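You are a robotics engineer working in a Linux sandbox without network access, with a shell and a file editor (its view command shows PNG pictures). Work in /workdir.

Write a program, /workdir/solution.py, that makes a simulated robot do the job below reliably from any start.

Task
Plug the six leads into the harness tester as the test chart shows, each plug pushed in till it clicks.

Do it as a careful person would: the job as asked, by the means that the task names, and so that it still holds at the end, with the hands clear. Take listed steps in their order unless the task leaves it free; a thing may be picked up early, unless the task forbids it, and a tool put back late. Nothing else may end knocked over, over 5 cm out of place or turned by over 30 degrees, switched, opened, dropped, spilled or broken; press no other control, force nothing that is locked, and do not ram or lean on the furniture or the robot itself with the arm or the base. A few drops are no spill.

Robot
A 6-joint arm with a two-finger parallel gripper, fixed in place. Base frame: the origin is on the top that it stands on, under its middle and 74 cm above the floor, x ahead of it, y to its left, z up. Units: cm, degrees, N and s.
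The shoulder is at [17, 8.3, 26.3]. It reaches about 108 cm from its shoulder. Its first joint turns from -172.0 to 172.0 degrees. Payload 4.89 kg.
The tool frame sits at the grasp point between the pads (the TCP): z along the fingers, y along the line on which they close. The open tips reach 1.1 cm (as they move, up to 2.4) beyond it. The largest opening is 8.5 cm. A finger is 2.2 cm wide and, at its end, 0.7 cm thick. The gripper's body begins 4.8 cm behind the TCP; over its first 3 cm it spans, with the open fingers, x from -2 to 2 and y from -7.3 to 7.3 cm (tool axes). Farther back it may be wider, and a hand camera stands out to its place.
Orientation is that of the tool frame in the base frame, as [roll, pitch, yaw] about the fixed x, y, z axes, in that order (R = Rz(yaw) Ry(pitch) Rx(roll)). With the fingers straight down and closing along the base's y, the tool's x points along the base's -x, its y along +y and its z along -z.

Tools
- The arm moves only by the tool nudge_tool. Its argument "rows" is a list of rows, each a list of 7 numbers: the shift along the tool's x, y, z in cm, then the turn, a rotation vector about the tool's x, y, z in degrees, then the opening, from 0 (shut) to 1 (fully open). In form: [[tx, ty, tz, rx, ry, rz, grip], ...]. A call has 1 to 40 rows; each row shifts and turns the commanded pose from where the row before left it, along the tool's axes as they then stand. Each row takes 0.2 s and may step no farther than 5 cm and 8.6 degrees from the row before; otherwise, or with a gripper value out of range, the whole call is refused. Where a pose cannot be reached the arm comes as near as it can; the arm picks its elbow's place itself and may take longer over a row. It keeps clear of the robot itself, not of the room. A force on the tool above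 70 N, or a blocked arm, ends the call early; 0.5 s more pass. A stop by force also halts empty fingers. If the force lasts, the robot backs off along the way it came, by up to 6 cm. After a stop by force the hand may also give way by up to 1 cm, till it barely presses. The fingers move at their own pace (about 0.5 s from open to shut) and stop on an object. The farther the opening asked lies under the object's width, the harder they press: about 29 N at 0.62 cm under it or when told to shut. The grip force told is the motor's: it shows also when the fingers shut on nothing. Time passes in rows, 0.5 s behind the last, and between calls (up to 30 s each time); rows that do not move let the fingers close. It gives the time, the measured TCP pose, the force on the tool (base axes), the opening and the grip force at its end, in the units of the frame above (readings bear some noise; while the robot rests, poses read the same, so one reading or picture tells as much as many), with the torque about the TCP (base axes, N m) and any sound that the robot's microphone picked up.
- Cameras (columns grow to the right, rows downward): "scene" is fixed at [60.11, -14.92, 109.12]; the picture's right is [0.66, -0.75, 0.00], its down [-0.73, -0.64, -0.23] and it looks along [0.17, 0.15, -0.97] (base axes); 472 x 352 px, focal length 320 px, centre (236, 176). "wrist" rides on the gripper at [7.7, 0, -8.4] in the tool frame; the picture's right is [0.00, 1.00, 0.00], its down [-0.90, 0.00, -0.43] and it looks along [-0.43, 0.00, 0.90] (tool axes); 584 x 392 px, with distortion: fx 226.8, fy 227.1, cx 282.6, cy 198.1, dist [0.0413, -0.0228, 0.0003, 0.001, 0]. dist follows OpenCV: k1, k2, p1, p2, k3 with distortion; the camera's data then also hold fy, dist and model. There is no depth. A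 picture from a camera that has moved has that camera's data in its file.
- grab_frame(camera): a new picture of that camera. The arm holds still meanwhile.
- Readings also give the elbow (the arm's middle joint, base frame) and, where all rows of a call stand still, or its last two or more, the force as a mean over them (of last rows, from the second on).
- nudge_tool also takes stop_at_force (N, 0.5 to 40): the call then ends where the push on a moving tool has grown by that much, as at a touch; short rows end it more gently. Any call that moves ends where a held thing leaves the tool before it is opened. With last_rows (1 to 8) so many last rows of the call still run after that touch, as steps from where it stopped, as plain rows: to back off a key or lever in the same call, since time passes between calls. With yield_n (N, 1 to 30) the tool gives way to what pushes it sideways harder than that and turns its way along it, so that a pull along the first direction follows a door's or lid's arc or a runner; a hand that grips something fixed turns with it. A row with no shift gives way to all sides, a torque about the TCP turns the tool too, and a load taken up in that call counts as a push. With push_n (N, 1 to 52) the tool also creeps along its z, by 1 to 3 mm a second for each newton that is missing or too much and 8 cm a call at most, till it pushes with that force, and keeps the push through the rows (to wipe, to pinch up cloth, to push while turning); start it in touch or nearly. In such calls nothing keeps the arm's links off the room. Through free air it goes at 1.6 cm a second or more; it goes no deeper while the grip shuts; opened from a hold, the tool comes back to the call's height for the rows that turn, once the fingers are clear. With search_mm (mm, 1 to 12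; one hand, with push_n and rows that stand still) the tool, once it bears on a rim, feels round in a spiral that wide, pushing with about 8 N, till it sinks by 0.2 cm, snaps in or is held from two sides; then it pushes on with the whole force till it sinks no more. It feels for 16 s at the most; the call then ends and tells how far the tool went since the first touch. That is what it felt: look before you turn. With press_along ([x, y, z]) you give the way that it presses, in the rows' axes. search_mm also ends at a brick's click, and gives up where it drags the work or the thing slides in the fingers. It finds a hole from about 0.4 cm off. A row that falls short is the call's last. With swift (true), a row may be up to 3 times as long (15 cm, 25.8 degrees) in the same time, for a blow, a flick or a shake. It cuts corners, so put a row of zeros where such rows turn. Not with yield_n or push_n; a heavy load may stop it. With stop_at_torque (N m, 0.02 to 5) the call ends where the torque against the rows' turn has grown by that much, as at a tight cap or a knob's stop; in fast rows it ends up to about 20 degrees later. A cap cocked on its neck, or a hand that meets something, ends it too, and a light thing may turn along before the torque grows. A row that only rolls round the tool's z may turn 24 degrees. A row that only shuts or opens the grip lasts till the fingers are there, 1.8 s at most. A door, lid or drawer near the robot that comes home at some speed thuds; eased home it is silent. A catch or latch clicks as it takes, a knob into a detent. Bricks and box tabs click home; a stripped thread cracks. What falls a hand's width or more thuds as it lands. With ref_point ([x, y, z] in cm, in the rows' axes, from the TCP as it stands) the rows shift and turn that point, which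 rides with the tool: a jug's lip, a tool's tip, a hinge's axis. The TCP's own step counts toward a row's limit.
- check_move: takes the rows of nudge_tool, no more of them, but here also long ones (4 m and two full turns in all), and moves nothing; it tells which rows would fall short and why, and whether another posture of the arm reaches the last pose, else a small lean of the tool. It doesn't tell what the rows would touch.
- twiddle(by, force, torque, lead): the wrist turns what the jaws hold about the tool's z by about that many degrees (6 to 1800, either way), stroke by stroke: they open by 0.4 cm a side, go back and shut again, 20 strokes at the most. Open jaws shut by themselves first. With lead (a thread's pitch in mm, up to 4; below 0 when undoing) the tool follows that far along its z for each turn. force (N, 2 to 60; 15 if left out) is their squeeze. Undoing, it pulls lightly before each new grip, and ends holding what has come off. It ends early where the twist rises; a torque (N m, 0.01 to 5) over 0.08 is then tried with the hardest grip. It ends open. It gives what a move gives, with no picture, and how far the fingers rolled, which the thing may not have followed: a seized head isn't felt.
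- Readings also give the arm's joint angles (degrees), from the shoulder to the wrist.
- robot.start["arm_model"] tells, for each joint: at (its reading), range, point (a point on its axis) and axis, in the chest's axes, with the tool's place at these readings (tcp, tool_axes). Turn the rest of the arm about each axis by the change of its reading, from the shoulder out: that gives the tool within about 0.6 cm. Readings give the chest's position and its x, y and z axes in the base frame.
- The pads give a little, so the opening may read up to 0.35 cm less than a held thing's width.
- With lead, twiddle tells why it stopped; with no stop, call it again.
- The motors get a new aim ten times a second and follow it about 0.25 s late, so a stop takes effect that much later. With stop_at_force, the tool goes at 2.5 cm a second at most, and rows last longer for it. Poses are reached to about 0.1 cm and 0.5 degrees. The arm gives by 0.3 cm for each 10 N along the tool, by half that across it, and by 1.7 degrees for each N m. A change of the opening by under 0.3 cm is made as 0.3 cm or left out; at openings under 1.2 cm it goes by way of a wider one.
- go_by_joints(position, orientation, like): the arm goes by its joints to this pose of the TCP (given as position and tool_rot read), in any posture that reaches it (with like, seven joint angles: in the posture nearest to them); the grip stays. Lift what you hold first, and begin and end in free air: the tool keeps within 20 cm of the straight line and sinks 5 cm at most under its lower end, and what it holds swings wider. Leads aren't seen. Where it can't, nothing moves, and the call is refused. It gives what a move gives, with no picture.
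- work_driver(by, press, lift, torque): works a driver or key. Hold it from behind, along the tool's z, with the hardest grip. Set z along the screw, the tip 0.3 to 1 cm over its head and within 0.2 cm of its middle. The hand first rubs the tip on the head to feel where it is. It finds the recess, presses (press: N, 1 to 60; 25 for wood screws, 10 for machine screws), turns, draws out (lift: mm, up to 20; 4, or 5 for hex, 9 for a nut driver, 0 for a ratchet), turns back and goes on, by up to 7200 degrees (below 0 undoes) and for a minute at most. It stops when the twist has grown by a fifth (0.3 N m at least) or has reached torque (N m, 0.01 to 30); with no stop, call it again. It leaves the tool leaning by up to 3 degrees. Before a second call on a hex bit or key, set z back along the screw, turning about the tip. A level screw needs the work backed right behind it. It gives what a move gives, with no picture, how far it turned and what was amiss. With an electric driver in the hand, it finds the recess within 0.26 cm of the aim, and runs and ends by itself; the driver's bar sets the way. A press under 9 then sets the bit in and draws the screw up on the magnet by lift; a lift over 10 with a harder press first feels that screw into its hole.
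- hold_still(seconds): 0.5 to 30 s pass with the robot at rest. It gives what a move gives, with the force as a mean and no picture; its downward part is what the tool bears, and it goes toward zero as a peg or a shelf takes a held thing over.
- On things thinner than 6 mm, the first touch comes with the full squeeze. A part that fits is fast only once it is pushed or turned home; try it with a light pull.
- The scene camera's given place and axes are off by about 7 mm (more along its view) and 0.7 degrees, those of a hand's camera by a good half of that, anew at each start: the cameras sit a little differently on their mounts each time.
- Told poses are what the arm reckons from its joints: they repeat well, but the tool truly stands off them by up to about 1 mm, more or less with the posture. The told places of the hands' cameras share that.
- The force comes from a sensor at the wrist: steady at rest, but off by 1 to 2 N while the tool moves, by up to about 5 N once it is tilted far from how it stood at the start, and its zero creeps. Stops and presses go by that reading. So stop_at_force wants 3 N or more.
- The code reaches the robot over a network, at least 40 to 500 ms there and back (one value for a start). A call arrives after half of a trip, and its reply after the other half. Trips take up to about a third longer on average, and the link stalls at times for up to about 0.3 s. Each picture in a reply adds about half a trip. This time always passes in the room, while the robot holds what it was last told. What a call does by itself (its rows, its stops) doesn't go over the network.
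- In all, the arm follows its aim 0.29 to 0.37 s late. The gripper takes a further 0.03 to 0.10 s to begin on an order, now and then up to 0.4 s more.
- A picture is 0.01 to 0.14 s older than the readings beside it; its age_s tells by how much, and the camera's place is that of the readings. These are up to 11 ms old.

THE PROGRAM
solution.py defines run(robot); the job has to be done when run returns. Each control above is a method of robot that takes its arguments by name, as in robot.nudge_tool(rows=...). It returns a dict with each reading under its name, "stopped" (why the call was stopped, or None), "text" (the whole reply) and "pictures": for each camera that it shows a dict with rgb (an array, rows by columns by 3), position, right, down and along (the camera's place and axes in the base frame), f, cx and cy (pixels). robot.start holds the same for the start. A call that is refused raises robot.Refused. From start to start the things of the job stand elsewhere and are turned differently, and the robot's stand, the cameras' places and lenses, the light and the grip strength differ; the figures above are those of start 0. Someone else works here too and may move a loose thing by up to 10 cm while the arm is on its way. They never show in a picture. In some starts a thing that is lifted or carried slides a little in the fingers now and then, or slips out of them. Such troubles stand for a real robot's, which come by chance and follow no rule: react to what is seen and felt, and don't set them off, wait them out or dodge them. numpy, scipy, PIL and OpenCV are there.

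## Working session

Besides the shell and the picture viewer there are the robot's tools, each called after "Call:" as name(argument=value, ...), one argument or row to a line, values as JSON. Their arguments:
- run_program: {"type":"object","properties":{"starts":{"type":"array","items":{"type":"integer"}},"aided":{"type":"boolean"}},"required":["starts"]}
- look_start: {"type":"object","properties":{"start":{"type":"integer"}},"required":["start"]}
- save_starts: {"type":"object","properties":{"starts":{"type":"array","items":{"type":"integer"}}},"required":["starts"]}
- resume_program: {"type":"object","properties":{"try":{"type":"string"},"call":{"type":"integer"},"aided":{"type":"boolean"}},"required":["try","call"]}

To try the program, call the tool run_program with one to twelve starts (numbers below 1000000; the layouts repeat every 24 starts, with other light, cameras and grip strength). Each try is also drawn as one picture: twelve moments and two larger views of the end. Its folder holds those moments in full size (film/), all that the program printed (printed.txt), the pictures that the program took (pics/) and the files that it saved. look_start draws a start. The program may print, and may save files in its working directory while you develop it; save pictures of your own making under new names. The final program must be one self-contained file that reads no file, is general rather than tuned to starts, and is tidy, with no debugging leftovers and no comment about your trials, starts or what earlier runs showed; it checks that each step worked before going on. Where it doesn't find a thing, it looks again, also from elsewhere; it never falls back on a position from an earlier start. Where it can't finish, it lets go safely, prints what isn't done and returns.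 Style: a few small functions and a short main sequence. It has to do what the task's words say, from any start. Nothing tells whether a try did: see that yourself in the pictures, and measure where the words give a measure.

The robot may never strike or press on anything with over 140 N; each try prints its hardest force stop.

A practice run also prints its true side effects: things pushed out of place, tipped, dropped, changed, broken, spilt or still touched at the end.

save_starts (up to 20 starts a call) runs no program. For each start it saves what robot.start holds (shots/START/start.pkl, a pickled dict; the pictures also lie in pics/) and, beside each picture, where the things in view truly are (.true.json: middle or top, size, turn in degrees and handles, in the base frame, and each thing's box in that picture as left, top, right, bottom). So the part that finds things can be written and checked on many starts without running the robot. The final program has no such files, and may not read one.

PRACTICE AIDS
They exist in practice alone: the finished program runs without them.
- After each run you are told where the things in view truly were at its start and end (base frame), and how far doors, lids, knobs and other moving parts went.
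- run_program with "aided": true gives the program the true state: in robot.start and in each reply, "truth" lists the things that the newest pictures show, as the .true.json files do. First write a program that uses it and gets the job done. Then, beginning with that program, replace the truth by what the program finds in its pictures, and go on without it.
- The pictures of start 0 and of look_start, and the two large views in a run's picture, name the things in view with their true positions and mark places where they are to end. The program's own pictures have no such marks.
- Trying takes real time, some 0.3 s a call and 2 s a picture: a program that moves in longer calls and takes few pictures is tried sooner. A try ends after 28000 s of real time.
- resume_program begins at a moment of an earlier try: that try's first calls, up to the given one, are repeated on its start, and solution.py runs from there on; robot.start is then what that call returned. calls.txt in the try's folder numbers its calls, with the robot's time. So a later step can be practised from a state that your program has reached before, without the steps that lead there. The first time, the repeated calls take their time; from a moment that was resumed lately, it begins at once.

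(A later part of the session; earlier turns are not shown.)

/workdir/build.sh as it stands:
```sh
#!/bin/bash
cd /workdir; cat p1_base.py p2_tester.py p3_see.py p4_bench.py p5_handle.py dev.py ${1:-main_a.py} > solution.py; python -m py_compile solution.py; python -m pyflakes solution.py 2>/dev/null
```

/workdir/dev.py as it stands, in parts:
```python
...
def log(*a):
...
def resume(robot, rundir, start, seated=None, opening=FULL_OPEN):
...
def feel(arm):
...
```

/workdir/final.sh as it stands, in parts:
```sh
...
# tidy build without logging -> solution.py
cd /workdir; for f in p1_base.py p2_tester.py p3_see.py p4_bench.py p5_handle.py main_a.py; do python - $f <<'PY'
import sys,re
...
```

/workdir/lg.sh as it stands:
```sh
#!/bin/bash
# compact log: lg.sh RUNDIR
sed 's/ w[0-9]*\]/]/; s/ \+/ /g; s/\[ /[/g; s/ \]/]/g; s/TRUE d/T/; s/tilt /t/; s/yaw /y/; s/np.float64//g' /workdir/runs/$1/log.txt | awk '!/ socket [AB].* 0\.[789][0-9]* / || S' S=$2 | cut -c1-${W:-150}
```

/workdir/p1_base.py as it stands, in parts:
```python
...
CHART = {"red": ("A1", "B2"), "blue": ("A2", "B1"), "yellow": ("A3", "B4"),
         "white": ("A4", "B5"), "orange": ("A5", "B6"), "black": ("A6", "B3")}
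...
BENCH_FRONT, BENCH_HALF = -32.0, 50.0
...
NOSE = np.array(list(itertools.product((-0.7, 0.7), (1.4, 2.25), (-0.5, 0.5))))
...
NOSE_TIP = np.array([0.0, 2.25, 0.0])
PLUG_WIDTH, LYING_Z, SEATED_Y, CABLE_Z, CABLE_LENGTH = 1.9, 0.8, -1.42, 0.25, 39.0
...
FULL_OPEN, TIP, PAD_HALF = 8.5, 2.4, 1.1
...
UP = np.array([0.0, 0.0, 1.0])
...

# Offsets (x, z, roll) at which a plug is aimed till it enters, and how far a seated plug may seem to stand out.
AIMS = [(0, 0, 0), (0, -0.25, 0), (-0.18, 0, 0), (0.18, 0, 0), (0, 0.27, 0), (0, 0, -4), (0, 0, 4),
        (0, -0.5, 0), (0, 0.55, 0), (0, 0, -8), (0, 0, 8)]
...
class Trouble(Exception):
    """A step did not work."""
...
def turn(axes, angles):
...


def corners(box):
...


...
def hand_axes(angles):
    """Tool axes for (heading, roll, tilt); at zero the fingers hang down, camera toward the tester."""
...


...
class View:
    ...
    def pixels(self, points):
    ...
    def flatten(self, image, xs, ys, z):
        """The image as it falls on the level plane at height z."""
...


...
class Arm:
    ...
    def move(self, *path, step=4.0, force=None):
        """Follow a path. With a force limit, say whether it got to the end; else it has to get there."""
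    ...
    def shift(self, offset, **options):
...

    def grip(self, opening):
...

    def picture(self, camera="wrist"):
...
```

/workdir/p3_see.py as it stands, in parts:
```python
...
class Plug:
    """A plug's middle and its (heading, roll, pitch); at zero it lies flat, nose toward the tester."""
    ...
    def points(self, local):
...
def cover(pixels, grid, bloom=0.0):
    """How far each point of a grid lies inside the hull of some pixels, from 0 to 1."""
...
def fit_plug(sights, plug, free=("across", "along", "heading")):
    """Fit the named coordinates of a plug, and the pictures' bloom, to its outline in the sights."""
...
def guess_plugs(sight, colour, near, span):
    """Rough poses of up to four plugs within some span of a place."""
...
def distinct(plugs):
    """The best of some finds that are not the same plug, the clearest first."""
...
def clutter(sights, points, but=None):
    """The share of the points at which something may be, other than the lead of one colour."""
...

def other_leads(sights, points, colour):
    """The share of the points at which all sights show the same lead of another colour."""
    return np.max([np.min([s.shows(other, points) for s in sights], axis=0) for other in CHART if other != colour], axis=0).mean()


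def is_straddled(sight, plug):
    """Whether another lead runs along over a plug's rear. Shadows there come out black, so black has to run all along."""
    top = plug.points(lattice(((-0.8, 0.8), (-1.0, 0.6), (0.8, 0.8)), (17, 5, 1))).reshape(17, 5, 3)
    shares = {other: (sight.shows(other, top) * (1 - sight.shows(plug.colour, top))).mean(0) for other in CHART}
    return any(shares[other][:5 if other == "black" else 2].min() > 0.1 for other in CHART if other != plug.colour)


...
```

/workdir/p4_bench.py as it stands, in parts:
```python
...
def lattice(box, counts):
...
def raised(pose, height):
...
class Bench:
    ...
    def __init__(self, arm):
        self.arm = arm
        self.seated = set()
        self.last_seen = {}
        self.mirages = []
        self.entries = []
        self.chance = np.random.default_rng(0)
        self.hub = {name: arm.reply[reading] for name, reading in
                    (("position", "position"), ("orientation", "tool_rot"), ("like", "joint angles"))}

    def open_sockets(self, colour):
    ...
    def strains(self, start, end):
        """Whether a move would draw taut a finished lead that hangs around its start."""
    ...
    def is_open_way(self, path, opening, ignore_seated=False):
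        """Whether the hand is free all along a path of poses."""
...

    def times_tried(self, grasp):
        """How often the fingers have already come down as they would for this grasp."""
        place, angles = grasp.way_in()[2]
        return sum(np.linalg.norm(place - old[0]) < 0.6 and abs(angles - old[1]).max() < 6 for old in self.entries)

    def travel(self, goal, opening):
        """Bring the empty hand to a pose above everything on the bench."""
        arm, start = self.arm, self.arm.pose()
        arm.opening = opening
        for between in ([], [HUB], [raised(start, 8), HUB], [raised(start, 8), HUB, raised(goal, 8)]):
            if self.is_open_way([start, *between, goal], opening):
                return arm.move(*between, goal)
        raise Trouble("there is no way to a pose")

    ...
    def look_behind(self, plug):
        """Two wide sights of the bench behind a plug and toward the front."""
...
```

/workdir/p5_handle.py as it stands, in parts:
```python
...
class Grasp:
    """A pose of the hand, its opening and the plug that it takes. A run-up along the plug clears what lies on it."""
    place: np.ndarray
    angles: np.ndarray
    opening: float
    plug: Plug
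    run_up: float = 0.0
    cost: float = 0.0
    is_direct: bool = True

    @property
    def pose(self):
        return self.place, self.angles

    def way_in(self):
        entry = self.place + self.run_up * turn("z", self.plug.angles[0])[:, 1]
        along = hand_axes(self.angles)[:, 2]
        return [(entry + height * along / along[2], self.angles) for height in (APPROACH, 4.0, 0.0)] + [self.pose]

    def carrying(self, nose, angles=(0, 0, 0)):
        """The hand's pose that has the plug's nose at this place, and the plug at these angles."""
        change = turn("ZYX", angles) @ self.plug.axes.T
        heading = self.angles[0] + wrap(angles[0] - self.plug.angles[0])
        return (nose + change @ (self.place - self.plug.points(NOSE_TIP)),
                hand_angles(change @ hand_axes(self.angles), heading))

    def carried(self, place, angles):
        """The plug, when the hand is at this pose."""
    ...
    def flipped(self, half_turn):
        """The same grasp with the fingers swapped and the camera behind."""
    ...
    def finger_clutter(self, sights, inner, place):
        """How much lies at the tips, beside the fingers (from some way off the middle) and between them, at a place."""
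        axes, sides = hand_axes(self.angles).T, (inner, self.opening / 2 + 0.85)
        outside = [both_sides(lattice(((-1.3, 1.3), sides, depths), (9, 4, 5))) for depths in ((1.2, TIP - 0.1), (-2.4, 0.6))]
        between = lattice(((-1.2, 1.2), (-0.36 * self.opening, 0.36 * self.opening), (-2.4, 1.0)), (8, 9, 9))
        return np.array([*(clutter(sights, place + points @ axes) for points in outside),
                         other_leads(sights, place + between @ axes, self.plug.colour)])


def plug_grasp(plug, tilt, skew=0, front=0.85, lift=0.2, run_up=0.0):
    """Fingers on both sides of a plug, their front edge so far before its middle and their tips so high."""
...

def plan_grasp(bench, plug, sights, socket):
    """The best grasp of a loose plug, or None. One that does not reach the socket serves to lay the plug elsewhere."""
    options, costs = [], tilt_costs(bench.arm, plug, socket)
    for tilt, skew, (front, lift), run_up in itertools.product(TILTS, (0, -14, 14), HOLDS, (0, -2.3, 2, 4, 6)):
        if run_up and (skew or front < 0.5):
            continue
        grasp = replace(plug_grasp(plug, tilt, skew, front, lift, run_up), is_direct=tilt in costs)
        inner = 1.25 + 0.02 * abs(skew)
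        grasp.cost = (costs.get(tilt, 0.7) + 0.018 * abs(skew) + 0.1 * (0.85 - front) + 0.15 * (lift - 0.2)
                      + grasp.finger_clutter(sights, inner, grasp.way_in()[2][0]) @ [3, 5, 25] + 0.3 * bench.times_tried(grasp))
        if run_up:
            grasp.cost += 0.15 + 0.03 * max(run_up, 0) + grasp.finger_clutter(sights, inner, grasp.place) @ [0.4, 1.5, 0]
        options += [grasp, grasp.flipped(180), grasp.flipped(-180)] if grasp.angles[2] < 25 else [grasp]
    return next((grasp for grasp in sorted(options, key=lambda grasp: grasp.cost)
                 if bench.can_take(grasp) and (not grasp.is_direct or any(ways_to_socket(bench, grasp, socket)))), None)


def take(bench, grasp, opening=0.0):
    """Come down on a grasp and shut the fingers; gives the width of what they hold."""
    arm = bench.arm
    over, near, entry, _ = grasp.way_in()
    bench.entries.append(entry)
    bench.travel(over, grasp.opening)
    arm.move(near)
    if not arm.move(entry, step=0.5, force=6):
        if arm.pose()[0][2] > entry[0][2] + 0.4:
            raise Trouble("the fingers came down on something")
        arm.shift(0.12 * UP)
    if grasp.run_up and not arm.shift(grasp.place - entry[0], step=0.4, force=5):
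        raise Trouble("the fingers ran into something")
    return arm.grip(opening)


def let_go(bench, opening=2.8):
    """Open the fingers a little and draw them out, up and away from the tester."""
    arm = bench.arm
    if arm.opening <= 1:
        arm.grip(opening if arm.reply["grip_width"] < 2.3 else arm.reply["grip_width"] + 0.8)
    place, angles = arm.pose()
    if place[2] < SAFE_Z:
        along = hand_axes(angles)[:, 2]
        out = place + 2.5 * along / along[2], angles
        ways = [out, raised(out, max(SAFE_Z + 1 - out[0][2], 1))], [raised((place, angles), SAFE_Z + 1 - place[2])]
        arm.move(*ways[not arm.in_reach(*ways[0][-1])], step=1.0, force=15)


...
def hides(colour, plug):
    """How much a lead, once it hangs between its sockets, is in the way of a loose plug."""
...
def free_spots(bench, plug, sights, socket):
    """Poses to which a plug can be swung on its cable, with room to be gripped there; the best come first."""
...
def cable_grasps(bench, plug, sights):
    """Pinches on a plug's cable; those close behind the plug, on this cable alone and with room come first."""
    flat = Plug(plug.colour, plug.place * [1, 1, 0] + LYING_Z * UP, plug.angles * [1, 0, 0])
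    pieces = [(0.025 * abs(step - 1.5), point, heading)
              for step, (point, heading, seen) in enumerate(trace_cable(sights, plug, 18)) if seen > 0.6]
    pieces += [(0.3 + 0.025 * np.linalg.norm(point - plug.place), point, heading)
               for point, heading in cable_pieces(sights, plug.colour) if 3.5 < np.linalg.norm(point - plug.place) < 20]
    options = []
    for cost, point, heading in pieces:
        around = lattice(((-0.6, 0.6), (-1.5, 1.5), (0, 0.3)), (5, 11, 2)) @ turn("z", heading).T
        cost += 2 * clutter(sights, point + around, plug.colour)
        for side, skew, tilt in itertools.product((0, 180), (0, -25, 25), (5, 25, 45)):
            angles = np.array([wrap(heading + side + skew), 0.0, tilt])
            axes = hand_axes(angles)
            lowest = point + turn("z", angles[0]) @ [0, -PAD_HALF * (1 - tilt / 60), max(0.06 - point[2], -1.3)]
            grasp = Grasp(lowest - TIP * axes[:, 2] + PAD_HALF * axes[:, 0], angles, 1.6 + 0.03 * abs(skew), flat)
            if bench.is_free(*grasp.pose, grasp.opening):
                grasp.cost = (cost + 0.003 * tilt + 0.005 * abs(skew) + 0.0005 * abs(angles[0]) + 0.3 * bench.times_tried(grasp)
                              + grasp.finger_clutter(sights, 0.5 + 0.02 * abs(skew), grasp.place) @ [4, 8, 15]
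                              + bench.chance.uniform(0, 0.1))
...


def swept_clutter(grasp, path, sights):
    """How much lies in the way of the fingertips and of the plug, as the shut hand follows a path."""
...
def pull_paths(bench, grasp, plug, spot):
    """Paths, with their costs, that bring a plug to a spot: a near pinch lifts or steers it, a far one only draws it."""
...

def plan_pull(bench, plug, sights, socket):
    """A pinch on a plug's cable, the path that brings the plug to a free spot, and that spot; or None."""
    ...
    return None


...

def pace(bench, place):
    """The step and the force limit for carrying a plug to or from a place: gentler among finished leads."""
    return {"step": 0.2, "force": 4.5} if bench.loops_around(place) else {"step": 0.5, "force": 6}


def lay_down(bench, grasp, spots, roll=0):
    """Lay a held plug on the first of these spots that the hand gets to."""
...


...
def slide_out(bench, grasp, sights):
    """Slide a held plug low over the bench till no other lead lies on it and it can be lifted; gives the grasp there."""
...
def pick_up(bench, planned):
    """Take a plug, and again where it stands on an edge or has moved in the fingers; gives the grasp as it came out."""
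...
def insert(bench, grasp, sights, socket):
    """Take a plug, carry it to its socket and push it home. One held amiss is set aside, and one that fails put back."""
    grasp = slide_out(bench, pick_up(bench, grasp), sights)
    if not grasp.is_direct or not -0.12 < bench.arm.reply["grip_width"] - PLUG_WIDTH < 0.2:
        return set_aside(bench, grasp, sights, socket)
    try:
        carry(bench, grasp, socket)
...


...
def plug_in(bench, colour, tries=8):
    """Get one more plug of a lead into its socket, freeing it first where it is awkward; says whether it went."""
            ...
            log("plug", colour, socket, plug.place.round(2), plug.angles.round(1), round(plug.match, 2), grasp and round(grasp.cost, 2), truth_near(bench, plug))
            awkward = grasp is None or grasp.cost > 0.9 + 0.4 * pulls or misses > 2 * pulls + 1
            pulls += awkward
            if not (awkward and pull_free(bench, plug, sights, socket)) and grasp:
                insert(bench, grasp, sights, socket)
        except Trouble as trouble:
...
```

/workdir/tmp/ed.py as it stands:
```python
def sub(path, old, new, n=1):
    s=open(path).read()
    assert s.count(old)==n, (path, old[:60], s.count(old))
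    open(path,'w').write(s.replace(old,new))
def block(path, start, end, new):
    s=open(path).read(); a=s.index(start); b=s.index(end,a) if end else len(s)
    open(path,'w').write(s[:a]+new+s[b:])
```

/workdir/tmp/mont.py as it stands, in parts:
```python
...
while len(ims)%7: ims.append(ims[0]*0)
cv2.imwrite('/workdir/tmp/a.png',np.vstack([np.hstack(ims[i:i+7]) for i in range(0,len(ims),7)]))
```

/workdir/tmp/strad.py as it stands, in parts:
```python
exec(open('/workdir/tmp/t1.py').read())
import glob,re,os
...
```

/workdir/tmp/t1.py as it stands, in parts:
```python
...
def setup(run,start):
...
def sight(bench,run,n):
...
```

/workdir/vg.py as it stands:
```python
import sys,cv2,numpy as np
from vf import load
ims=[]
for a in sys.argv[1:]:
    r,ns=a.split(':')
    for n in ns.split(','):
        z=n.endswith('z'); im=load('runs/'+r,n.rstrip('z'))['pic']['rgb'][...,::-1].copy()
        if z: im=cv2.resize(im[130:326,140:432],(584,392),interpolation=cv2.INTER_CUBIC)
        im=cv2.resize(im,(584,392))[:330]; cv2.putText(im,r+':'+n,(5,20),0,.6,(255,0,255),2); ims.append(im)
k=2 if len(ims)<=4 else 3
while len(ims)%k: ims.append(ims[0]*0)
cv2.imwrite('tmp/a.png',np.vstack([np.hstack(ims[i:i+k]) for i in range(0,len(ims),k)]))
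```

```bash
cd /workdir && python - <<'E'
exec(open('/workdir/tmp/ed.py').read())
# E: tried
block('p4_bench.py','    def times_tried','    def travel','''    def times_tried(self, grasp):
        """How often the fingertips have come down in vain about where and how they would for this grasp."""
        tips, across = grasp.landing()
        return sum(np.linalg.norm(tips - old[0]) < 1.2 and abs(across @ old[1]) > 0.985 for old in self.landings)

''')
sub('p4_bench.py','self.entries = []','self.landings = []')
sub('p5_handle.py','''    def carrying(self''','''    def landing(self):
        """Where the fingertips come down, and the line on which they close."""
        axes = hand_axes(self.angles)
        return self.way_in()[2][0] + TIP * axes[:, 2], axes[:, 1]

    def nose_room(self):
        """How far the plug's nose stands out before the fingertips."""
        tips = self.place + corners(((-PAD_HALF, PAD_HALF), (0,), (TIP,))) @ hand_axes(self.angles).T
        return ((self.plug.points(NOSE_TIP) - tips) @ self.plug.axes[:, 1]).min()

    def carrying(self''')
sub('p5_handle.py','    bench.entries.append(entry)\n','    bench.landings.append(grasp.landing())\n')
sub('p5_handle.py','''    if grasp.run_up and not arm.shift(grasp.place - entry[0], step=0.4, force=5):
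        raise''','''    if grasp.run_up and not arm.shift(grasp.place - entry[0], **pace(bench, entry[0])):
        arm.move(entry, **pace(bench, entry[0]))
        raise''')
# move pace up before take
s=open('p5_handle.py').read(); a=s.index('def pace('); b=s.index('def lay_down('); pace=s[a:b]; s=s[:a]+s[b:]
s=s.replace('def take(bench',pace.replace('for carrying a plug to or from a place','for a move to or from a place')+'def take(bench'); open('p5_handle.py','w').write(s)
# D: run-up cost
sub('p5_handle.py','''            grasp.cost += 0.15 + 0.03 * max(run_up, 0) + grasp.finger_clutter(sights, inner, grasp.place) @ [0.4, 1.5, 0]
''','''            grasp.cost += run_up_cost(bench, grasp, sights)
''')
sub('p5_handle.py','''def plan_grasp(bench''','''def run_up_cost(bench, grasp, sights):
    """The risk that a run-up meets something, sweeps a lead against the plug's nose or draws a finished lead taut."""
    plug = grasp.plug
    cost = 0.15 + 0.03 * max(grasp.run_up, 0) + grasp.finger_clutter(sights, 1.25, grasp.place) @ [0.4, 1.5, 0]
    if grasp.run_up > 3:
        ahead = plug.points(lattice(((-0.6, 0.6), (2.3, 4.8), (-0.5, 0.2)), (4, 14, 2)))
        cost += 3 * other_leads(sights, ahead, plug.colour) + bench.strains(grasp.landing()[0], plug.points([0, -1.5, 0]))
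    return cost


def plan_grasp(bench''')
# C: far back
sub('p5_handle.py','''    grasp = slide_out(bench, pick_up(bench, grasp), sights)
    if not grasp.is_direct or not -0.12 < bench.arm.reply["grip_width"] - PLUG_WIDTH < 0.2:
''','''    grasp = slide_out(bench, pick_up(bench, grasp), sights)
    bench.landings.pop()
    if not (grasp.is_direct and grasp.nose_room() > 1.05 and -0.12 < bench.arm.reply["grip_width"] - PLUG_WIDTH < 0.2):
''')
# draws
block('p5_handle.py','def plan_pull','def lay_down','''def cable_pulls(bench, plug, sights, socket):
    """Ways to bring a plug to a free spot by its cable: each a cost, a pinch and a path."""
    spots = list(itertools.islice(free_spots(bench, plug, sights, socket), 40))
    return [(grasp.cost + spot_cost + path_cost + 0.6 * swept_clutter(grasp, path[:2], sights), grasp, path)
            for grasp in itertools.islice(cable_grasps(bench, plug, sights), 6) for spot_cost, spot in spots
            for path_cost, path in pull_paths(bench, grasp, plug, spot)]


def nose_pulls(bench, plug, sights):
    """Ways to take a plug by its front and draw it ahead, out of a tangle: each a cost, a grasp and a path."""
    room = lattice(((-2.2, 2.2), (-1.6, 2.6), (-0.5, 1.2)), (12, 10, 3))
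    grasps = [plug_grasp(plug, *option) for option in itertools.product((0, 22, 40), (0, -14, 14), (2.0, 2.6, 3.2))]
    for grasp in grasps:
        grasp.cost = (0.3 * (grasp.opening - 2.75) - 0.1 * grasp.nose_room() + 0.5 * bench.times_tried(grasp)
                      + grasp.finger_clutter(sights, grasp.opening / 2 - 0.15, grasp.place) @ [3, 5, 25])
    grasps += [grasp.flipped(half_turn) for grasp in grasps for half_turn in (180, -180) if grasp.angles[2] < 25]
    for grasp in itertools.islice(filter(bench.can_take, sorted(grasps, key=lambda grasp: grasp.cost)), 3):
        for across, along in ((0, 4), (0, 6), (-2.5, 4), (2.5, 4), (-4, 2.5), (4, 2.5), (-4, 6), (4, 6)):
            end = grasp.place + turn("z", plug.angles[0]) @ [across, along, 0], grasp.angles
            spot, path = grasp.carried(*end), [raised(grasp.pose, 0.3), raised(end, 0.3), end]
            nose = spot.points(NOSE_TIP)
            if BENCH_FRONT + 3 < nose[1] < -2:
                yield (0.1 + grasp.cost + 6 * clutter(sights, spot.points(room), plug.colour) + 0.02 * abs(across)
                       + 0.6 * swept_clutter(grasp, path[1:2], sights) + 2 * bench.strains(plug.place, nose)
                       + 0.4 * max(hides(colour, spot) for colour in CHART if colour != plug.colour), grasp, path)


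def neighbours(bench, plug, sights):
    """The loose plugs that lie against a plug."""
    guesses = [guess for colour in CHART if bench.open_sockets(colour) for guess in guess_plugs(sights[0], colour, plug.place, 4.0)]
    others = distinct([fit_plug(sights, guess) for guess in distinct(guesses)])
    return [other for other in others if other.match > 0.55 and 1.6 < np.linalg.norm(other.place - plug.place) < 3.8]


def plan_pull(bench, plug, sights, socket, budget):
    """The cheapest grasp and path that free a plug, or None. A plug that lies against it may be drawn away instead."""
    others = neighbours(bench, plug, sights[:2])
    options = [(cost + 0.6 * bool(others), *way) for cost, *way in cable_pulls(bench, plug, sights, socket)]
    options += [way for drawn in [plug] + others if drawn.match > 0.5 for way in nose_pulls(bench, drawn, sights)]
    for cost, grasp, path in sorted(options, key=lambda option: option[0]):
        if cost < budget and bench.is_open_way(path, grasp.opening):
            log("pull", grasp.plug.colour, "nose" * (grasp.opening > 2.5), round(cost, 2), round(grasp.cost, 2), [o.colour for o in others], grasp.place.round(1), grasp.angles.round(), "lift", round(path[0][0][2] - grasp.place[2], 1), "by", (path[1][0] - path[0][0])[:2].round(1))
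            return grasp, path
    return None


def pull_free(bench, plug, sights, socket, budget=np.inf):
    """Make room to grip an awkward plug; says whether a way was found that costs no more than some budget."""
    plan = plan_pull(bench, plug, sights + bench.look_behind(plug), socket, budget)
    if plan is None:
        return False
    arm, (grasp, path) = bench.arm, plan
    width = take(bench, grasp)
    log("pinch", width)
    if not grasp.widths[0] < width < grasp.widths[1]:
        raise Trouble(f"the {grasp.plug.colour} lead was not gripped alone")
    if not arm.move(*path, step=0.4, force=4):
        log("pull stopped", feel(arm))
        back = (grasp.place - arm.pose()[0]) * [1, 1, 0]
        arm.shift(back * min(3 / np.linalg.norm(back), 0.4), step=0.4, force=4)
        arm.shift((path[-1][0] - arm.pose()[0]) * UP, step=0.4, force=4)
    bench.last_seen[grasp.plug.colour] = grasp.carried(*arm.pose()).place
    let_go(bench)
    return True


''')
sub('p5_handle.py','''    is_direct: bool = True
''','''    is_direct: bool = True
    widths: tuple = (0.9, 2.5)
''')
sub('p5_handle.py','1.6 + 0.03 * abs(skew), flat)','1.6 + 0.03 * abs(skew), flat,\n                          widths=(0.12, 0.55))')
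sub('p5_handle.py','''def let_go(bench, opening=2.8):''','''def let_go(bench):''')
sub('p5_handle.py','''        arm.grip(opening if arm.reply["grip_width"] < 2.3 else arm.reply["grip_width"] + 0.8)''','''        arm.grip(max(arm.reply["grip_width"] + 0.9, 1.6))''')
sub('p5_handle.py','''            awkward = grasp is None or grasp.cost > 0.9 + 0.4 * pulls or misses > 2 * pulls + 1
            pulls += awkward
            if not (awkward and pull_free(bench, plug, sights, socket)) and grasp:
''','''            risk = (grasp.cost if grasp else np.inf) + 0.3 * misses - 0.5 * pulls - 0.6
            pulls += risk > 0
            if not (risk > 0 and pull_free(bench, plug, sights, socket, budget=0.8 + 5 * risk)) and grasp:
''')
E
grep -n "let_go(" p5_handle.py main_a.py | head -20; ./build.sh
```

```text
p5_handle.py:153:def let_go(bench):
p5_handle.py:314:    let_go(bench)
p5_handle.py:474:    let_go(bench)
p5_handle.py:491:    let_go(bench)
p5_handle.py:519:    let_go(bench)
p5_handle.py:550:            let_go(bench)
p5_handle.py:596:            let_go(bench)
main_a.py:19:        let_go(bench)
```

```bash
cd /workdir && python - <<'E'
exec(open('/workdir/tmp/ed.py').read())
sub('p5_handle.py','back * min(3 / np.linalg.norm(back), 0.4)','back * 3 / max(np.linalg.norm(back), 7.5)')
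E
cat > tmp/t6.py <<'E'
exec(open('/workdir/tmp/t1.py').read())
import time,re
for a in sys.argv[1:]:
    r,n=a.split(':'); n=int(n); run=r.replace('/','_start'); arm,b=setup(run,int(r.split('/')[1]))
    L=open(f'/workdir/runs/{run}/log.txt').read()
    m=re.search(rf' f{n} .*?\] plug (\w+) (\w\d) \[(.*?)\] \[(.*?)\] (\S+) (\S+)',L)
    plug=Plug(m[1],np.array(m[3].split(),float),np.array(m[4].split(),float),float(m[5]))
    s=[sight(b,run,k) for k in (n-1,n)]
    more=[sight(b,run,k) for k in (n+1,n+2)] if re.search(rf' f{n+2} .*?\] pull ',L) else []
    t=time.time(); g=plan_grasp(b,plug,s,m[2]); t1=time.time()
    print(a,m[1],m[2],plug.place,'old',m[6],'new',g and (round(g.cost,2),g.run_up),end=' | '); plan_pull(b,plug,s+more,m[2],np.inf); print('   ',round(t1-t,1),round(time.time()-t1,1),'s')
E
python tmp/t6.py 033/39:60 033/39:70 033/39:75 033/39:86 033/32:26 033/32:31 033/32:56 033/34:54 033/34:61 033/34:109 033/41:124 033/25:26 033/25:61 033/47:108 033/47:128 033/32:123 033/32:185
```

```text
033/39:60 black B3 [20.34 -2.31  0.8 ] old 1.97 new (np.float64(1.97), 0) | pull black  2.05 0.33 ['yellow'] [ 14.8 -16.4   2.5] [-48.   0.   5.] lift 0.7 by [ -4.1 -12.8]
    0.5 5.5 s
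033/39:70 black B3 [ 13.88 -11.59   0.8 ] old 0.9 new (np.float64(2.08), 6) | pull black  1.85 0.72 ['yellow'] [  3.1 -20.4   2.5] [24.  0.  5.] lift 0.7 by [-6.8 -8.2]
    0.5 5.3 s
033/39:75 black B3 [ 14.44 -14.84   0.8 ] old 1.62 new (np.float64(2.24), 2) | pull black  1.46 0.53 ['yellow'] [  2.5 -25.2   2.5] [36.  0.  5.] lift 0.7 by [-7.2 -5.4]
    0.4 5.4 s
033/39:86 black B3 [  5.44 -16.63   0.8 ] old 0.85 new (np.float64(2.04), 2) | pull black  1.62 0.47 ['yellow'] [ -3.2 -26.6   2.5] [16.  0.  5.] lift 0.7 by [-5.2 -2.2]
    0.6 4.6 s
033/32:26 red B2 [ 8.56 -8.59  0.8 ] old 0.94 new (np.float64(1.18), 6) | pull red nose 1.51 0.73 ['black'] [ 9.4 -7.7  2.8] [-44.   0.  22.] lift 0.3 by [ 4.7 -0. ]
    0.6 7.5 s
033/32:31 red B2 [ -2.43 -19.53   0.8 ] old 0.99 new (np.float64(1.23), 6) | pull red  2.36 0.85 ['black'] [ -6.5 -22.1   2.7] [-81.   0.  25.] lift 4.0 by [-1.5 -5.5]
    0.6 5.7 s
033/32:56 red B2 [-12.64 -23.91   0.8 ] old 0.87 new (np.float64(1.1), 6) | pull red  1.47 0.64 [] [-16.6 -25.5   2.5] [-98.   0.   5.] lift 0.7 by [-3.   0.5]
    0.3 5.8 s
033/34:54 white B5 [-20.93 -11.96   0.8 ] old 1.3 new (np.float64(1.79), -2.3) | pull white  0.83 0.06 ['white'] [-22.5 -18.1   2.5] [-11.   0.   5.] lift 0.7 by [-2.  -1.9]
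    0.6 12.1 s
033/34:61 white B5 [-23.8  -13.59   0.8 ] old 0.79 new (np.float64(0.82), -2.3) | pull white nose 1.53 1.2 ['white'] [-25.  -10.5   2.6] [167.   0.   0.] lift 0.3 by [0.9 3.9]
    0.6 5.8 s
033/34:109 blue A2 [-23.27  -8.11   0.8 ] old 0.77 new (np.float64(0.77), 0) | pull blue  2.11 0.41 [] [-12.1 -15.3   2.5] [45.  0.  5.] lift 0.7 by [ 4.1 -8. ]
    0.7 4.2 s
033/41:124 black B3 [  3.49 -10.33   1.17] old 1.74 new (np.float64(1.74), -2.3) | pull black  2.64 0.61 [] [  9.1 -16.3   2.5] [-84.   0.   5.] lift 0.7 by [  4.9 -10.1]
    0.5 4.2 s
033/25:26 orange B6 [ 2.43 -2.67  0.8 ] old 1.46 new (np.float64(1.46), 0) | pull orange  2.34 0.35 [] [ 0.3 -7.5  2.7] [-56.   0.  25.] lift 0.7 by [ -1.9 -20.7]
    0.9 12.1 s
033/25:61 orange B6 [ -2.07 -11.77   0.8 ] old 0.73 new (np.float64(0.82), -2.3) | pull orange  2.42 0.67 [] [ -6.8 -28.4   2.5] [5. 0. 5.] lift 0.7 by [ 2.7 -2.3]
    0.9 4.5 s
033/47:108 yellow B4 [19.18 -9.25  0.8 ] old 1.12 new (np.float64(1.18), 6) | pull yellow  2.83 1.24 [] [ 14.1 -10.8   2.5] [-53.   0.   5.] lift 0.7 by [-2.9  0.6]
    0.6 7.2 s
033/47:128 yellow B4 [ 18.37 -10.09   0.8 ] old 0.89 new (np.float64(1.02), 6) | pull yellow  3.32 1.6 [] [ 14.2 -11.    2.5] [-60.   0.   5.] lift 4.0 by [-10.5   0.5]
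    0.4 5.9 s
033/32:123 white B5 [-19.74 -19.99   0.8 ] old 0.65 new (np.float64(0.86), -2.3) | pull white nose 0.64 0.46 ['white'] [-18.6 -16.3   2.6] [-43.   0.   0.] lift 0.3 by [ 4.3 -2. ]
    0.6 6.8 s
033/32:185 black B3 [-20.48 -22.17   0.8 ] old 0.73 new (np.float64(0.93), -2.3) | pull black  1.95 0.47 ['black'] [-28.4 -28.    2.5] [-31.   0.   5.] lift 0.7 by [-4.7 -1.7]
    0.5 3.7 s
```

```bash
cd /workdir && cat > tmp/t7.py <<'E'
exec(open('/workdir/tmp/t1.py').read())
import time,re
ims=[]
for a in sys.argv[1:]:
    r,n=a.split(':'); n=int(n); run=r.replace('/','_start'); arm,b=setup(run,int(r.split('/')[1]))
    L=open(f'/workdir/runs/{run}/log.txt').read()
    m=re.search(rf' f{n} .*?\] plug (\w+) (\w\d) \[(.*?)\] \[(.*?)\] (\S+) (\S+)',L)
    plug=Plug(m[1],np.array(m[3].split(),float),np.array(m[4].split(),float),float(m[5]))
    s=[sight(b,run,k) for k in (n-1,n)]
    more=[sight(b,run,k) for k in (n+1,n+2)] if re.search(rf' f{n+2} .*?\] pull ',L) else []
    crops=[]
    best=[]
    for p in [plug]+neighbours(b,plug,s):
        o=sorted(nose_pulls(b,p,s+more),key=lambda o:o[0])[:1]
        for c,g,path in o:
            print(a,p.colour,p.place.round(1),p.angles.round(),round(p.match,2),'cost',round(c,2),round(g.cost,2),g.angles.round(),round(2.25-g.nose_room(),1),(g.finger_clutter(s+more,g.opening/2-.15,g.place)*[3,5,25]).round(2),(path[1][0]-path[0][0]).round(1))
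            best.append(g)
    for x in s:
        xs=plug.place[0]+np.arange(-7,7,.05); ys=plug.place[1]+np.arange(7,-7,-.05)
        im=x.view.flatten(x.view.picture['rgb'],xs,ys,.8)[...,::-1].copy()
        for g in best:
            for sd in (1,-1):
                P=g.place+np.array([(u,sd*(g.opening/2+v),TIP) for u,v in ((-1.1,0),(1.1,0),(1.1,.7),(-1.1,.7))])@hand_axes(g.angles).T
                cv2.polylines(im,[np.int32(np.c_[(P[:,0]-xs[0])/.05,(ys[0]-P[:,1])/.05])],True,(255,0,255),1)
        cv2.putText(im,a,(3,16),0,.55,(255,0,255),2); ims.append(im)
while len(ims)%6: ims.append(ims[0]*0)
cv2.imwrite('/workdir/tmp/a.png',np.vstack([np.hstack(ims[i:i+6]) for i in range(0,len(ims),6)]))
E
python tmp/t7.py 033/39:70 033/39:75 033/32:31 033/34:54 033/34:61 033/34:109 033/25:61 033/32:185 033/47:108
```

```text
033/39:70 black [ 13.9 -11.6   0.8] [5. 0. 0.] 0.75 cost 2.3 1.57 [19.  0. 22.] 2.0 [0.53 0.47 0.43] [-2.9  3.7  0. ]
033/39:70 yellow [ 15.5 -13.5   0.8] [-24.   0.   0.] 0.86 cost 1.92 1.52 [-10.   0.  40.] 2.0 [1.19 0.15 0.03] [4.7 0.7 0. ]
033/39:75 black [ 14.4 -14.8   0.8] [-20.   0.   0.] 0.76 cost 1.96 1.36 [-6.  0. 22.] 2.6 [0.33 0.27 0.56] [4.6 1.  0. ]
033/39:75 yellow [ 15.1 -17.2   0.8] [-48.   0.   0.] 0.81 cost 1.97 1.7 [-34.   0.  40.] 2.0 [1.17 0.24 0.15] [ 4.5 -1.3  0. ]
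033/32:31 red [ -2.4 -19.5   0.8] [-52.   0.   0.] 0.81 cost 2.39 1.74 [-38.   0.   0.] 3.2 [0.05 0.22 1.21] [1.6 4.4 0. ]
033/32:31 black [ -2.  -21.6   0.8] [-76.   0.   0.] 0.57 cost 4.42 4.03 [-76.   0.  40.] 2.0 [2.28 1.48 0.31] [ 3.4 -3.3  0. ]
033/34:54 white [-20.9 -12.    0.8] [-15.   0.   0.] 0.74 cost 1.32 0.76 [-29.   0.  22.] 3.2 [0.31 0.19 0.  ] [-3.2  3.4  0. ]
033/34:54 white [-23.  -12.3   0.8] [-24.   0.   0.] 0.74 cost 2.55 2.05 [-38.   0.  40.] 2.0 [1.32 0.58 0.  ] [-2.6  3.9  0. ]
033/34:61 white [-23.8 -13.6   0.8] [-0.  0.  0.] 0.69 cost 2.45 2.15 [14.  0.  0.] 3.2 [1.04 0.84 0.  ] [0. 4. 0.]
033/34:61 white [-25.4 -12.5   0.8] [-13.   0.   0.] 0.75 cost 1.52 1.18 [-27.   0.   0.] 3.2 [0.63 0.29 0.  ] [0.9 3.9 0. ]
033/34:109 blue [-23.3  -8.1   0.8] [61.  0.  0.] 0.74 cost 2.41 0.84 [61.  0. 40.] 2.0 [0.03 0.21 0.63] [-0.2  4.7  0. ]
033/25:61 orange [ -2.1 -11.8   0.8] [5. 0. 0.] 0.6 cost 2.65 1.98 [199.   0.   0.] 3.2 [0.1  0.17 1.14] [-2.9  3.8  0. ]
033/32:185 black [-20.5 -22.2   0.8] [-71.   0.   0.] 0.75 cost 2.0 1.78 [-85.   0.   0.] 3.2 [0.06 0.11 1.35] [ 3.7 -2.9  0. ]
033/32:185 black [-22.4 -19.    0.8] [-34.   0.   0.] 0.73 cost 2.44 2.26 [-20.   0.  22.] 3.2 [0.77 0.65 0.57] [0.1 4.7 0. ]
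033/47:108 yellow [19.2 -9.2  0.8] [-70.   0.   0.] 0.74 cost 2.66 1.21 [-56.   0.  40.] 2.0 [0.09 0.46 0.51] [1.  4.6 0. ]
```

View /workdir/tmp/a.png

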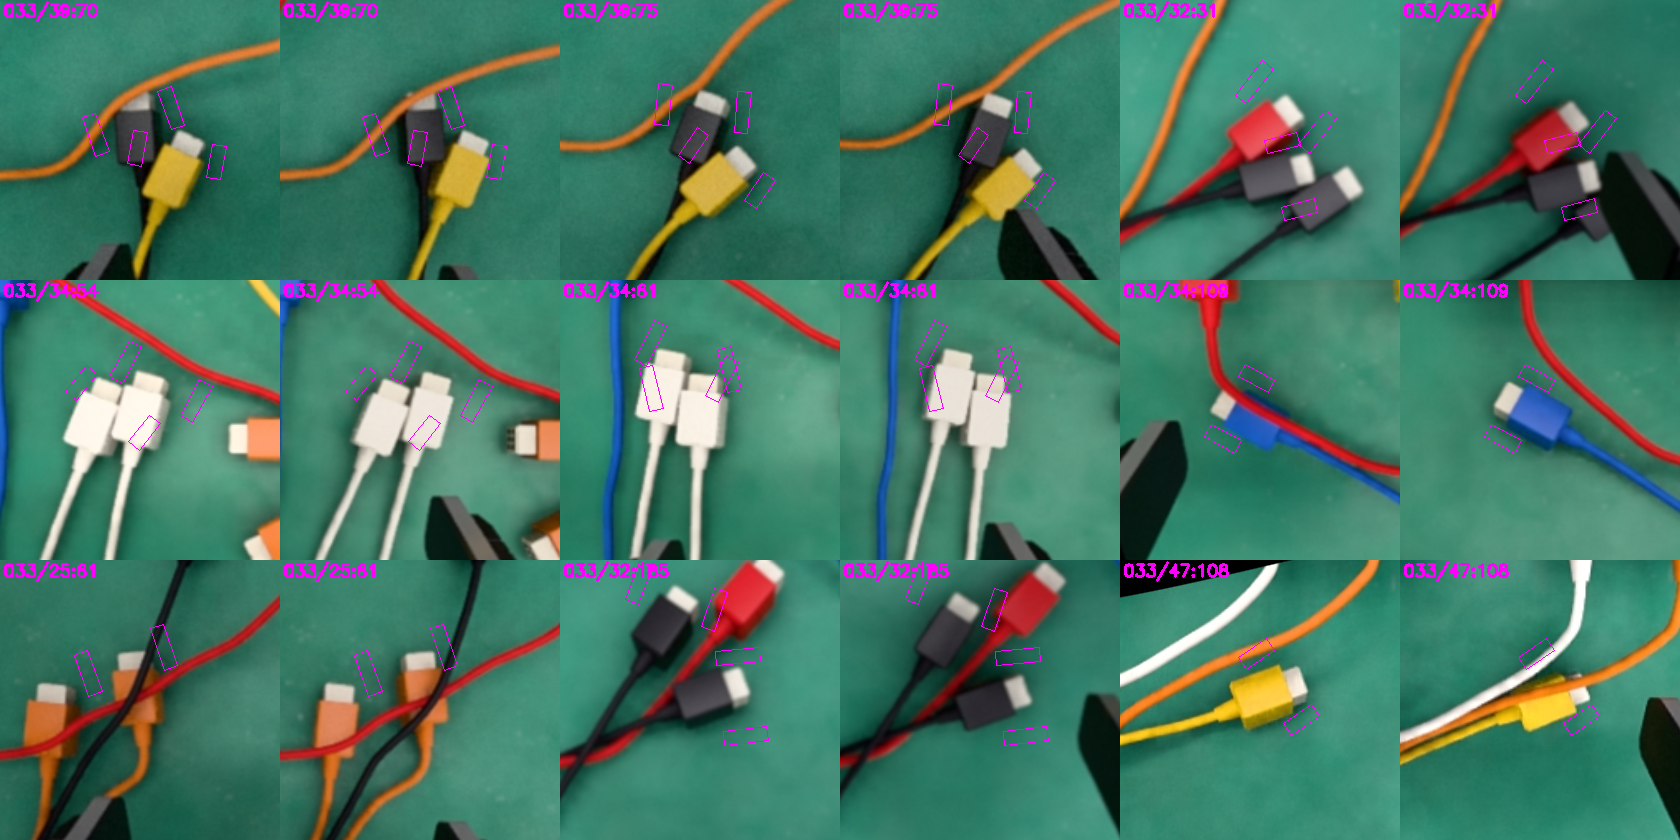

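```bash
cd /workdir && python - <<'E'
exec(open('/workdir/tmp/ed.py').read())
block('p3_see.py','def other_leads','def is_straddled','''def other_leads(sights, points, plug):
    """The share of the points at which all sights show the same lead, other than a plug's own; its nose does not count."""
    nose = np.max([cover(s.view.pixels(plug.points(NOSE)), s.view.pixels(points), 2.0) for s in sights], axis=0)
    shows = [np.min([s.shows(other, points) for s in sights], axis=0) * (1 - nose * (other == "white"))
             for other in CHART if other != plug.colour]
    return np.max(shows, axis=0).mean()


''')
sub('p5_handle.py','place + between @ axes, self.plug.colour)','place + between @ axes, self.plug)')
sub('p5_handle.py','other_leads(sights, ahead, plug.colour)','other_leads(sights, ahead, plug)')
block('p5_handle.py','    grasps = [plug_grasp(plug, *option)','    grasps += [grasp.flipped(half','''    grasps = []
    for skew, (tilt, front, opening) in itertools.product((0, -14, 14), FRONT_HOLDS):
        grasp = replace(plug_grasp(plug, tilt, skew, front), opening=opening + 0.03 * abs(skew))
        grasp.cost = (0.008 * abs(skew) + 0.1 * (front - 2) + 0.5 * bench.times_tried(grasp)
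                      + grasp.finger_clutter(sights, grasp.opening / 2 - 0.05, grasp.place) @ [3, 3, 15])
        grasps.append(grasp)
''')
sub('p1_base.py','''
# Offsets (x, z, roll)''','''
# The (tilt, front, opening) with which a plug may be taken by its front or by its nose alone.
FRONT_HOLDS = ((0, 2.0, 2.7), (22, 2.0, 2.7), (40, 2.0, 2.7), (0, 2.8, 2.6), (22, 2.8, 2.6), (0, 3.7, 2.1), (12, 3.7, 2.1))

# Offsets (x, z, roll)''')
sub('tmp/t7.py','(g.finger_clutter(s+more,g.opening/2-.15,g.place)*[3,5,25])','(g.finger_clutter(s+more,g.opening/2-.05,g.place)*[3,3,15])')
E
python tmp/t7.py 033/39:70 033/39:75 033/32:31 033/34:54 033/34:61 033/34:109 033/25:61 033/32:185 033/47:108
```

```text
033/39:70 black [ 13.9 -11.6   0.8] [5. 0. 0.] 0.75 cost 1.87 1.14 [19.  0. 22.] 2.0 [0.54 0.3  0.19] [-2.9  3.7  0. ]
033/39:70 yellow [ 15.5 -13.5   0.8] [-24.   0.   0.] 0.86 cost 0.88 0.52 [-38.   0.   0.] 3.7 [0.18 0.05 0.  ] [4.7 0.7 0. ]
033/39:75 black [ 14.4 -14.8   0.8] [-20.   0.   0.] 0.76 cost 1.35 0.74 [-6.  0. 22.] 2.8 [0.35 0.15 0.05] [4.6 1.  0. ]
033/39:75 yellow [ 15.1 -17.2   0.8] [-48.   0.   0.] 0.81 cost 0.74 0.53 [-62.   0.   0.] 3.7 [0.19 0.06 0.  ] [4.6 0.8 0. ]
033/32:31 red [ -2.4 -19.5   0.8] [-52.   0.   0.] 0.81 cost 1.06 0.42 [-38.   0.   0.] 3.7 [0.08 0.04 0.03] [1.6 4.4 0. ]
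033/32:31 black [ -2.  -21.6   0.8] [-76.   0.   0.] 0.57 cost 3.29 2.96 [-90.   0.  22.] 2.8 [1.65 1.1  0.02] [ 3.4 -3.3  0. ]
033/34:54 white [-20.9 -12.    0.8] [-15.   0.   0.] 0.74 cost 1.4 0.88 [-29.   0.  22.] 2.8 [0.48 0.21 0.  ] [-3.2  3.4  0. ]
033/34:54 white [-23.  -12.3   0.8] [-24.   0.   0.] 0.74 cost 2.34 1.7 [-10.   0.  12.] 3.7 [0.9  0.52 0.  ] [-0.6  4.7  0. ]
033/34:61 white [-23.8 -13.6   0.8] [-0.  0.  0.] 0.69 cost 1.81 1.49 [-14.   0.   0.] 3.7 [0.92 0.29 0.  ] [0. 4. 0.]
033/34:61 white [-25.4 -12.5   0.8] [-13.   0.   0.] 0.75 cost 0.88 0.53 [ 1.  0. 12.] 3.7 [0.15 0.1  0.  ] [0.9 3.9 0. ]
033/34:109 blue [-23.3  -8.1   0.8] [61.  0.  0.] 0.74 cost 1.94 0.38 [61.  0. 22.] 2.0 [0.   0.13 0.25] [-0.2  4.7  0. ]
033/25:61 orange [ -2.1 -11.8   0.8] [5. 0. 0.] 0.6 cost 1.41 0.73 [19.  0. 12.] 3.7 [0.11 0.26 0.08] [-2.9  3.8  0. ]
033/32:185 black [-20.5 -22.2   0.8] [-71.   0.   0.] 0.75 cost 0.5 0.29 [-71.   0.   0.] 3.7 [0.03 0.08 0.  ] [5.7 2.  0. ]
033/32:185 black [-22.4 -19.    0.8] [-34.   0.   0.] 0.73 cost 1.05 0.87 [-20.   0.   0.] 3.7 [0.41 0.17 0.  ] [0.1 4.7 0. ]
033/47:108 yellow [19.2 -9.2  0.8] [-70.   0.   0.] 0.74 cost 2.21 0.77 [-56.  -0.  22.] 2.0 [0.09 0.22 0.34] [1.  4.6 0. ]
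```

View /workdir/tmp/a.png

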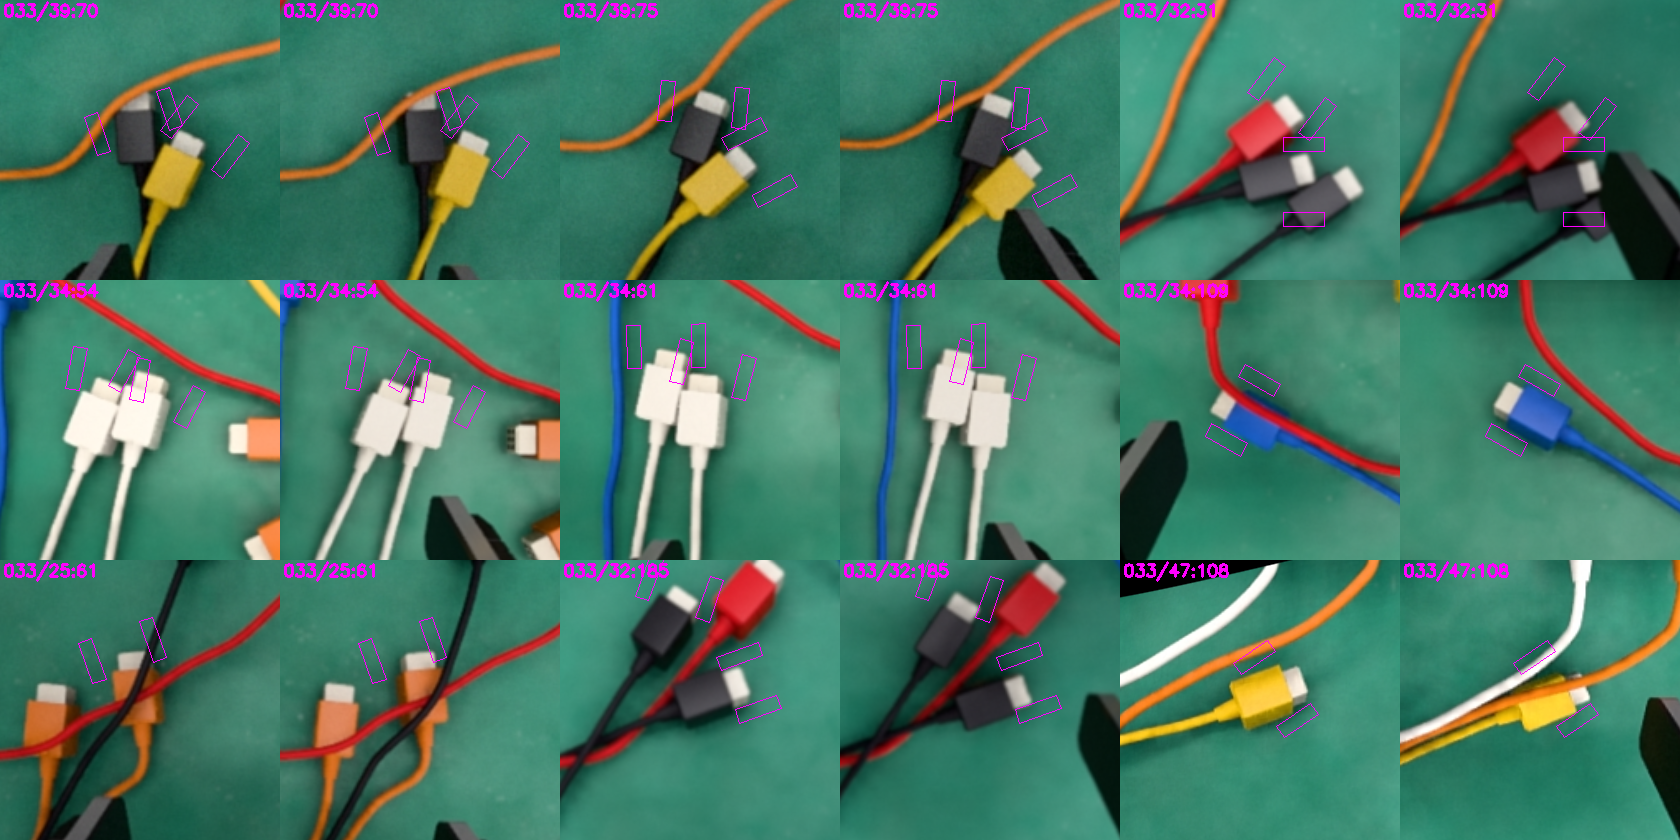

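```bash
cd /workdir && python - <<'E'
exec(open('/workdir/tmp/ed.py').read())
sub('p5_handle.py','opening=opening + 0.03 * abs(skew))','opening=opening + 0.015 * front * abs(skew))')
sub('p5_handle.py','"nose" * (grasp.opening > 2.5)','"nose" * (grasp.widths[0] > 0.5)')
E
cat > main_x.py <<'E'
CASES = {173: ('033_start32', 32, ['A1'], 'red', [-2, -19, 0]), 525: ('033_start39', 39, ['A1', 'B2', 'A5', 'B6', 'A6'], 'black', [14, -12, 0]),
         403: ('033_start34', 34, ['A1', 'B2', 'A6', 'B3', 'A3', 'B4'], 'white', [-24, -13, 0])}
def run(robot):
    d, s, seated, colour, near = CASES[min(CASES, key=lambda t: abs(t - robot.start['clock']))]
    arm, bench = resume(robot, d, s, seated)
    bench.last_seen[colour] = np.array(near, float)
    log(plug_in(bench, colour, tries=5))
E
./build.sh main_x.py
```

```text
(no output)
```

Call:
resume_program(
  try="033_start32",
  call=83,
  aided=true,
)

```text
start 32: the program ran to its end; ended at 261 s after 40 calls; force stops 0; side effects: none; picture: runs/034_start32/film.png
truly, at the start (base frame, cm): red lead middle [51.8, -3.5, 0.4]; red plug middle [46.1, -14.5, 0.8], turned 139.0 degrees; red plug middle [41.9, -10.9, 0.8], turned 139.0 degrees; blue lead middle [73.7, -41.4, 0.3]; blue plug middle [70.6, -53.4, 0.8], turned 152.0 degrees; blue plug middle [65.6, -50.8, 0.8], turned 152.0 degrees; yellow lead middle [41.2, 20.7, 0.3]; yellow plug middle [36.9, 9.1, 0.8], turned 146.0 degrees; yellow plug middle [32.2, 12.2, 0.8], turned 146.0 degrees; white lead middle [74.4, -12.7, 0.4]; white plug middle [71.9, -24.8, 0.8], turned 155.0 degrees; white plug middle [66.8, -22.5, 0.9], turned 157.0 degrees; orange lead middle [62.7, -18.9, 0.3]; orange plug middle [52.6, -26.2, 0.8], turned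 113.0 degrees; orange plug middle [50.4, -21.1, 0.8], turned 113.0 degrees; black lead middle [51.4, 1.1, 0.4]
truly, at the end (base frame, cm): red lead middle [58.2, -22.9, 2.6]; red plug middle [41.2, -17.3, 4.6], turned 135.0 degrees; blue lead middle [73.7, -41.4, 0.3]; blue plug middle [70.6, -53.4, 0.8], turned 152.0 degrees; blue plug middle [65.6, -50.8, 0.8], turned 152.0 degrees; yellow lead middle [41.2, 20.7, 0.3]; yellow plug middle [36.9, 9.1, 0.8], turned 146.0 degrees; yellow plug middle [32.2, 12.2, 0.8], turned 146.0 degrees; white lead middle [77.9, -14.8, 0.3]; white plug middle [71.2, -24.6, 0.8], turned 132.0 degrees; white plug middle [68.1, -22.7, 0.8], turned 140.0 degrees; orange lead middle [62.0, -20.2, 0.3]; orange plug middle [52.3, -26.4, 0.8], turned 105.0 degrees; orange plug middle [48.9, -21.9, 0.8], turned 105.0 degrees; black lead middle [60.3, -14.5, 0.7]; black plug middle [50.4, -6.3, 0.8], turned 37.0 degrees
```

```bash
cd /workdir && ./lg.sh 034_start32 1; python vg.py 034_start32:2,7,8,9
```

```text
[c6 f3 t180] plug red B2 [-2.43 -19.55 0.8] [-52. 0. 0.] 0.82 1.0 T[-0.16 0.11 -0.] y-52 t90 z [0.0, 1.6]
[c10 f5 t185] pull red nose 0.9 0.29 ['black'] [-0.4 -18. 2.6] [-52. 0. 0.] lift 0.3 by [4.7 3.7]
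[c14 f5 t204] pinch 1.39
[c23 f8 t222] plug red B2 [2.18 -15.93 0.8] [-52.2 0. 0.] 0.84 0.74 T[-0.02 0.08 -0.] y-53 t91 z [0.0, 1.6]
[c28 f8 t234] grasp [-52.2 0. 10.] 2.75 run-up 4 0.74 1.91 True
[c29 f9 t234] hold 1.91 slid -0.61 turned 0.8 0.72 -52 T[-0.51 -0.36 -0.05] y-52 t91 z [0.0, 1.7]
[c29 f9 t234] aside 0.12 -0.49
[c32 f9 t239] regrip [-51. 0. 0.] 1.91
[c33 f10 t239] hold 1.91 slid -0.21 turned -0.7 0.79 -51 T[-0.24 -0.16 -0.07] y-52 t90 z [0.0, 1.7]
[c33 f10 t239] aside 0.02 -0.5
[c33 f10 t239] out [(1.54, 0, 0), (0.4, -2.5, 2)]
[c36 f11 t250] hold 1.91 slid -0.13 turned 0.3 0.75 0 T[0.02 -0.03 -0.04] y-0 t89 z [4.9, 6.6]
[c36 f11 t250] aside -0.05 -0.49
[c38 f11 t258] push B2 (0, 0, 0) [0.04 0.73 0.03] 1.91 ['snap'] True [-0. 0. 0.]
[c40 f11 t261] True
```

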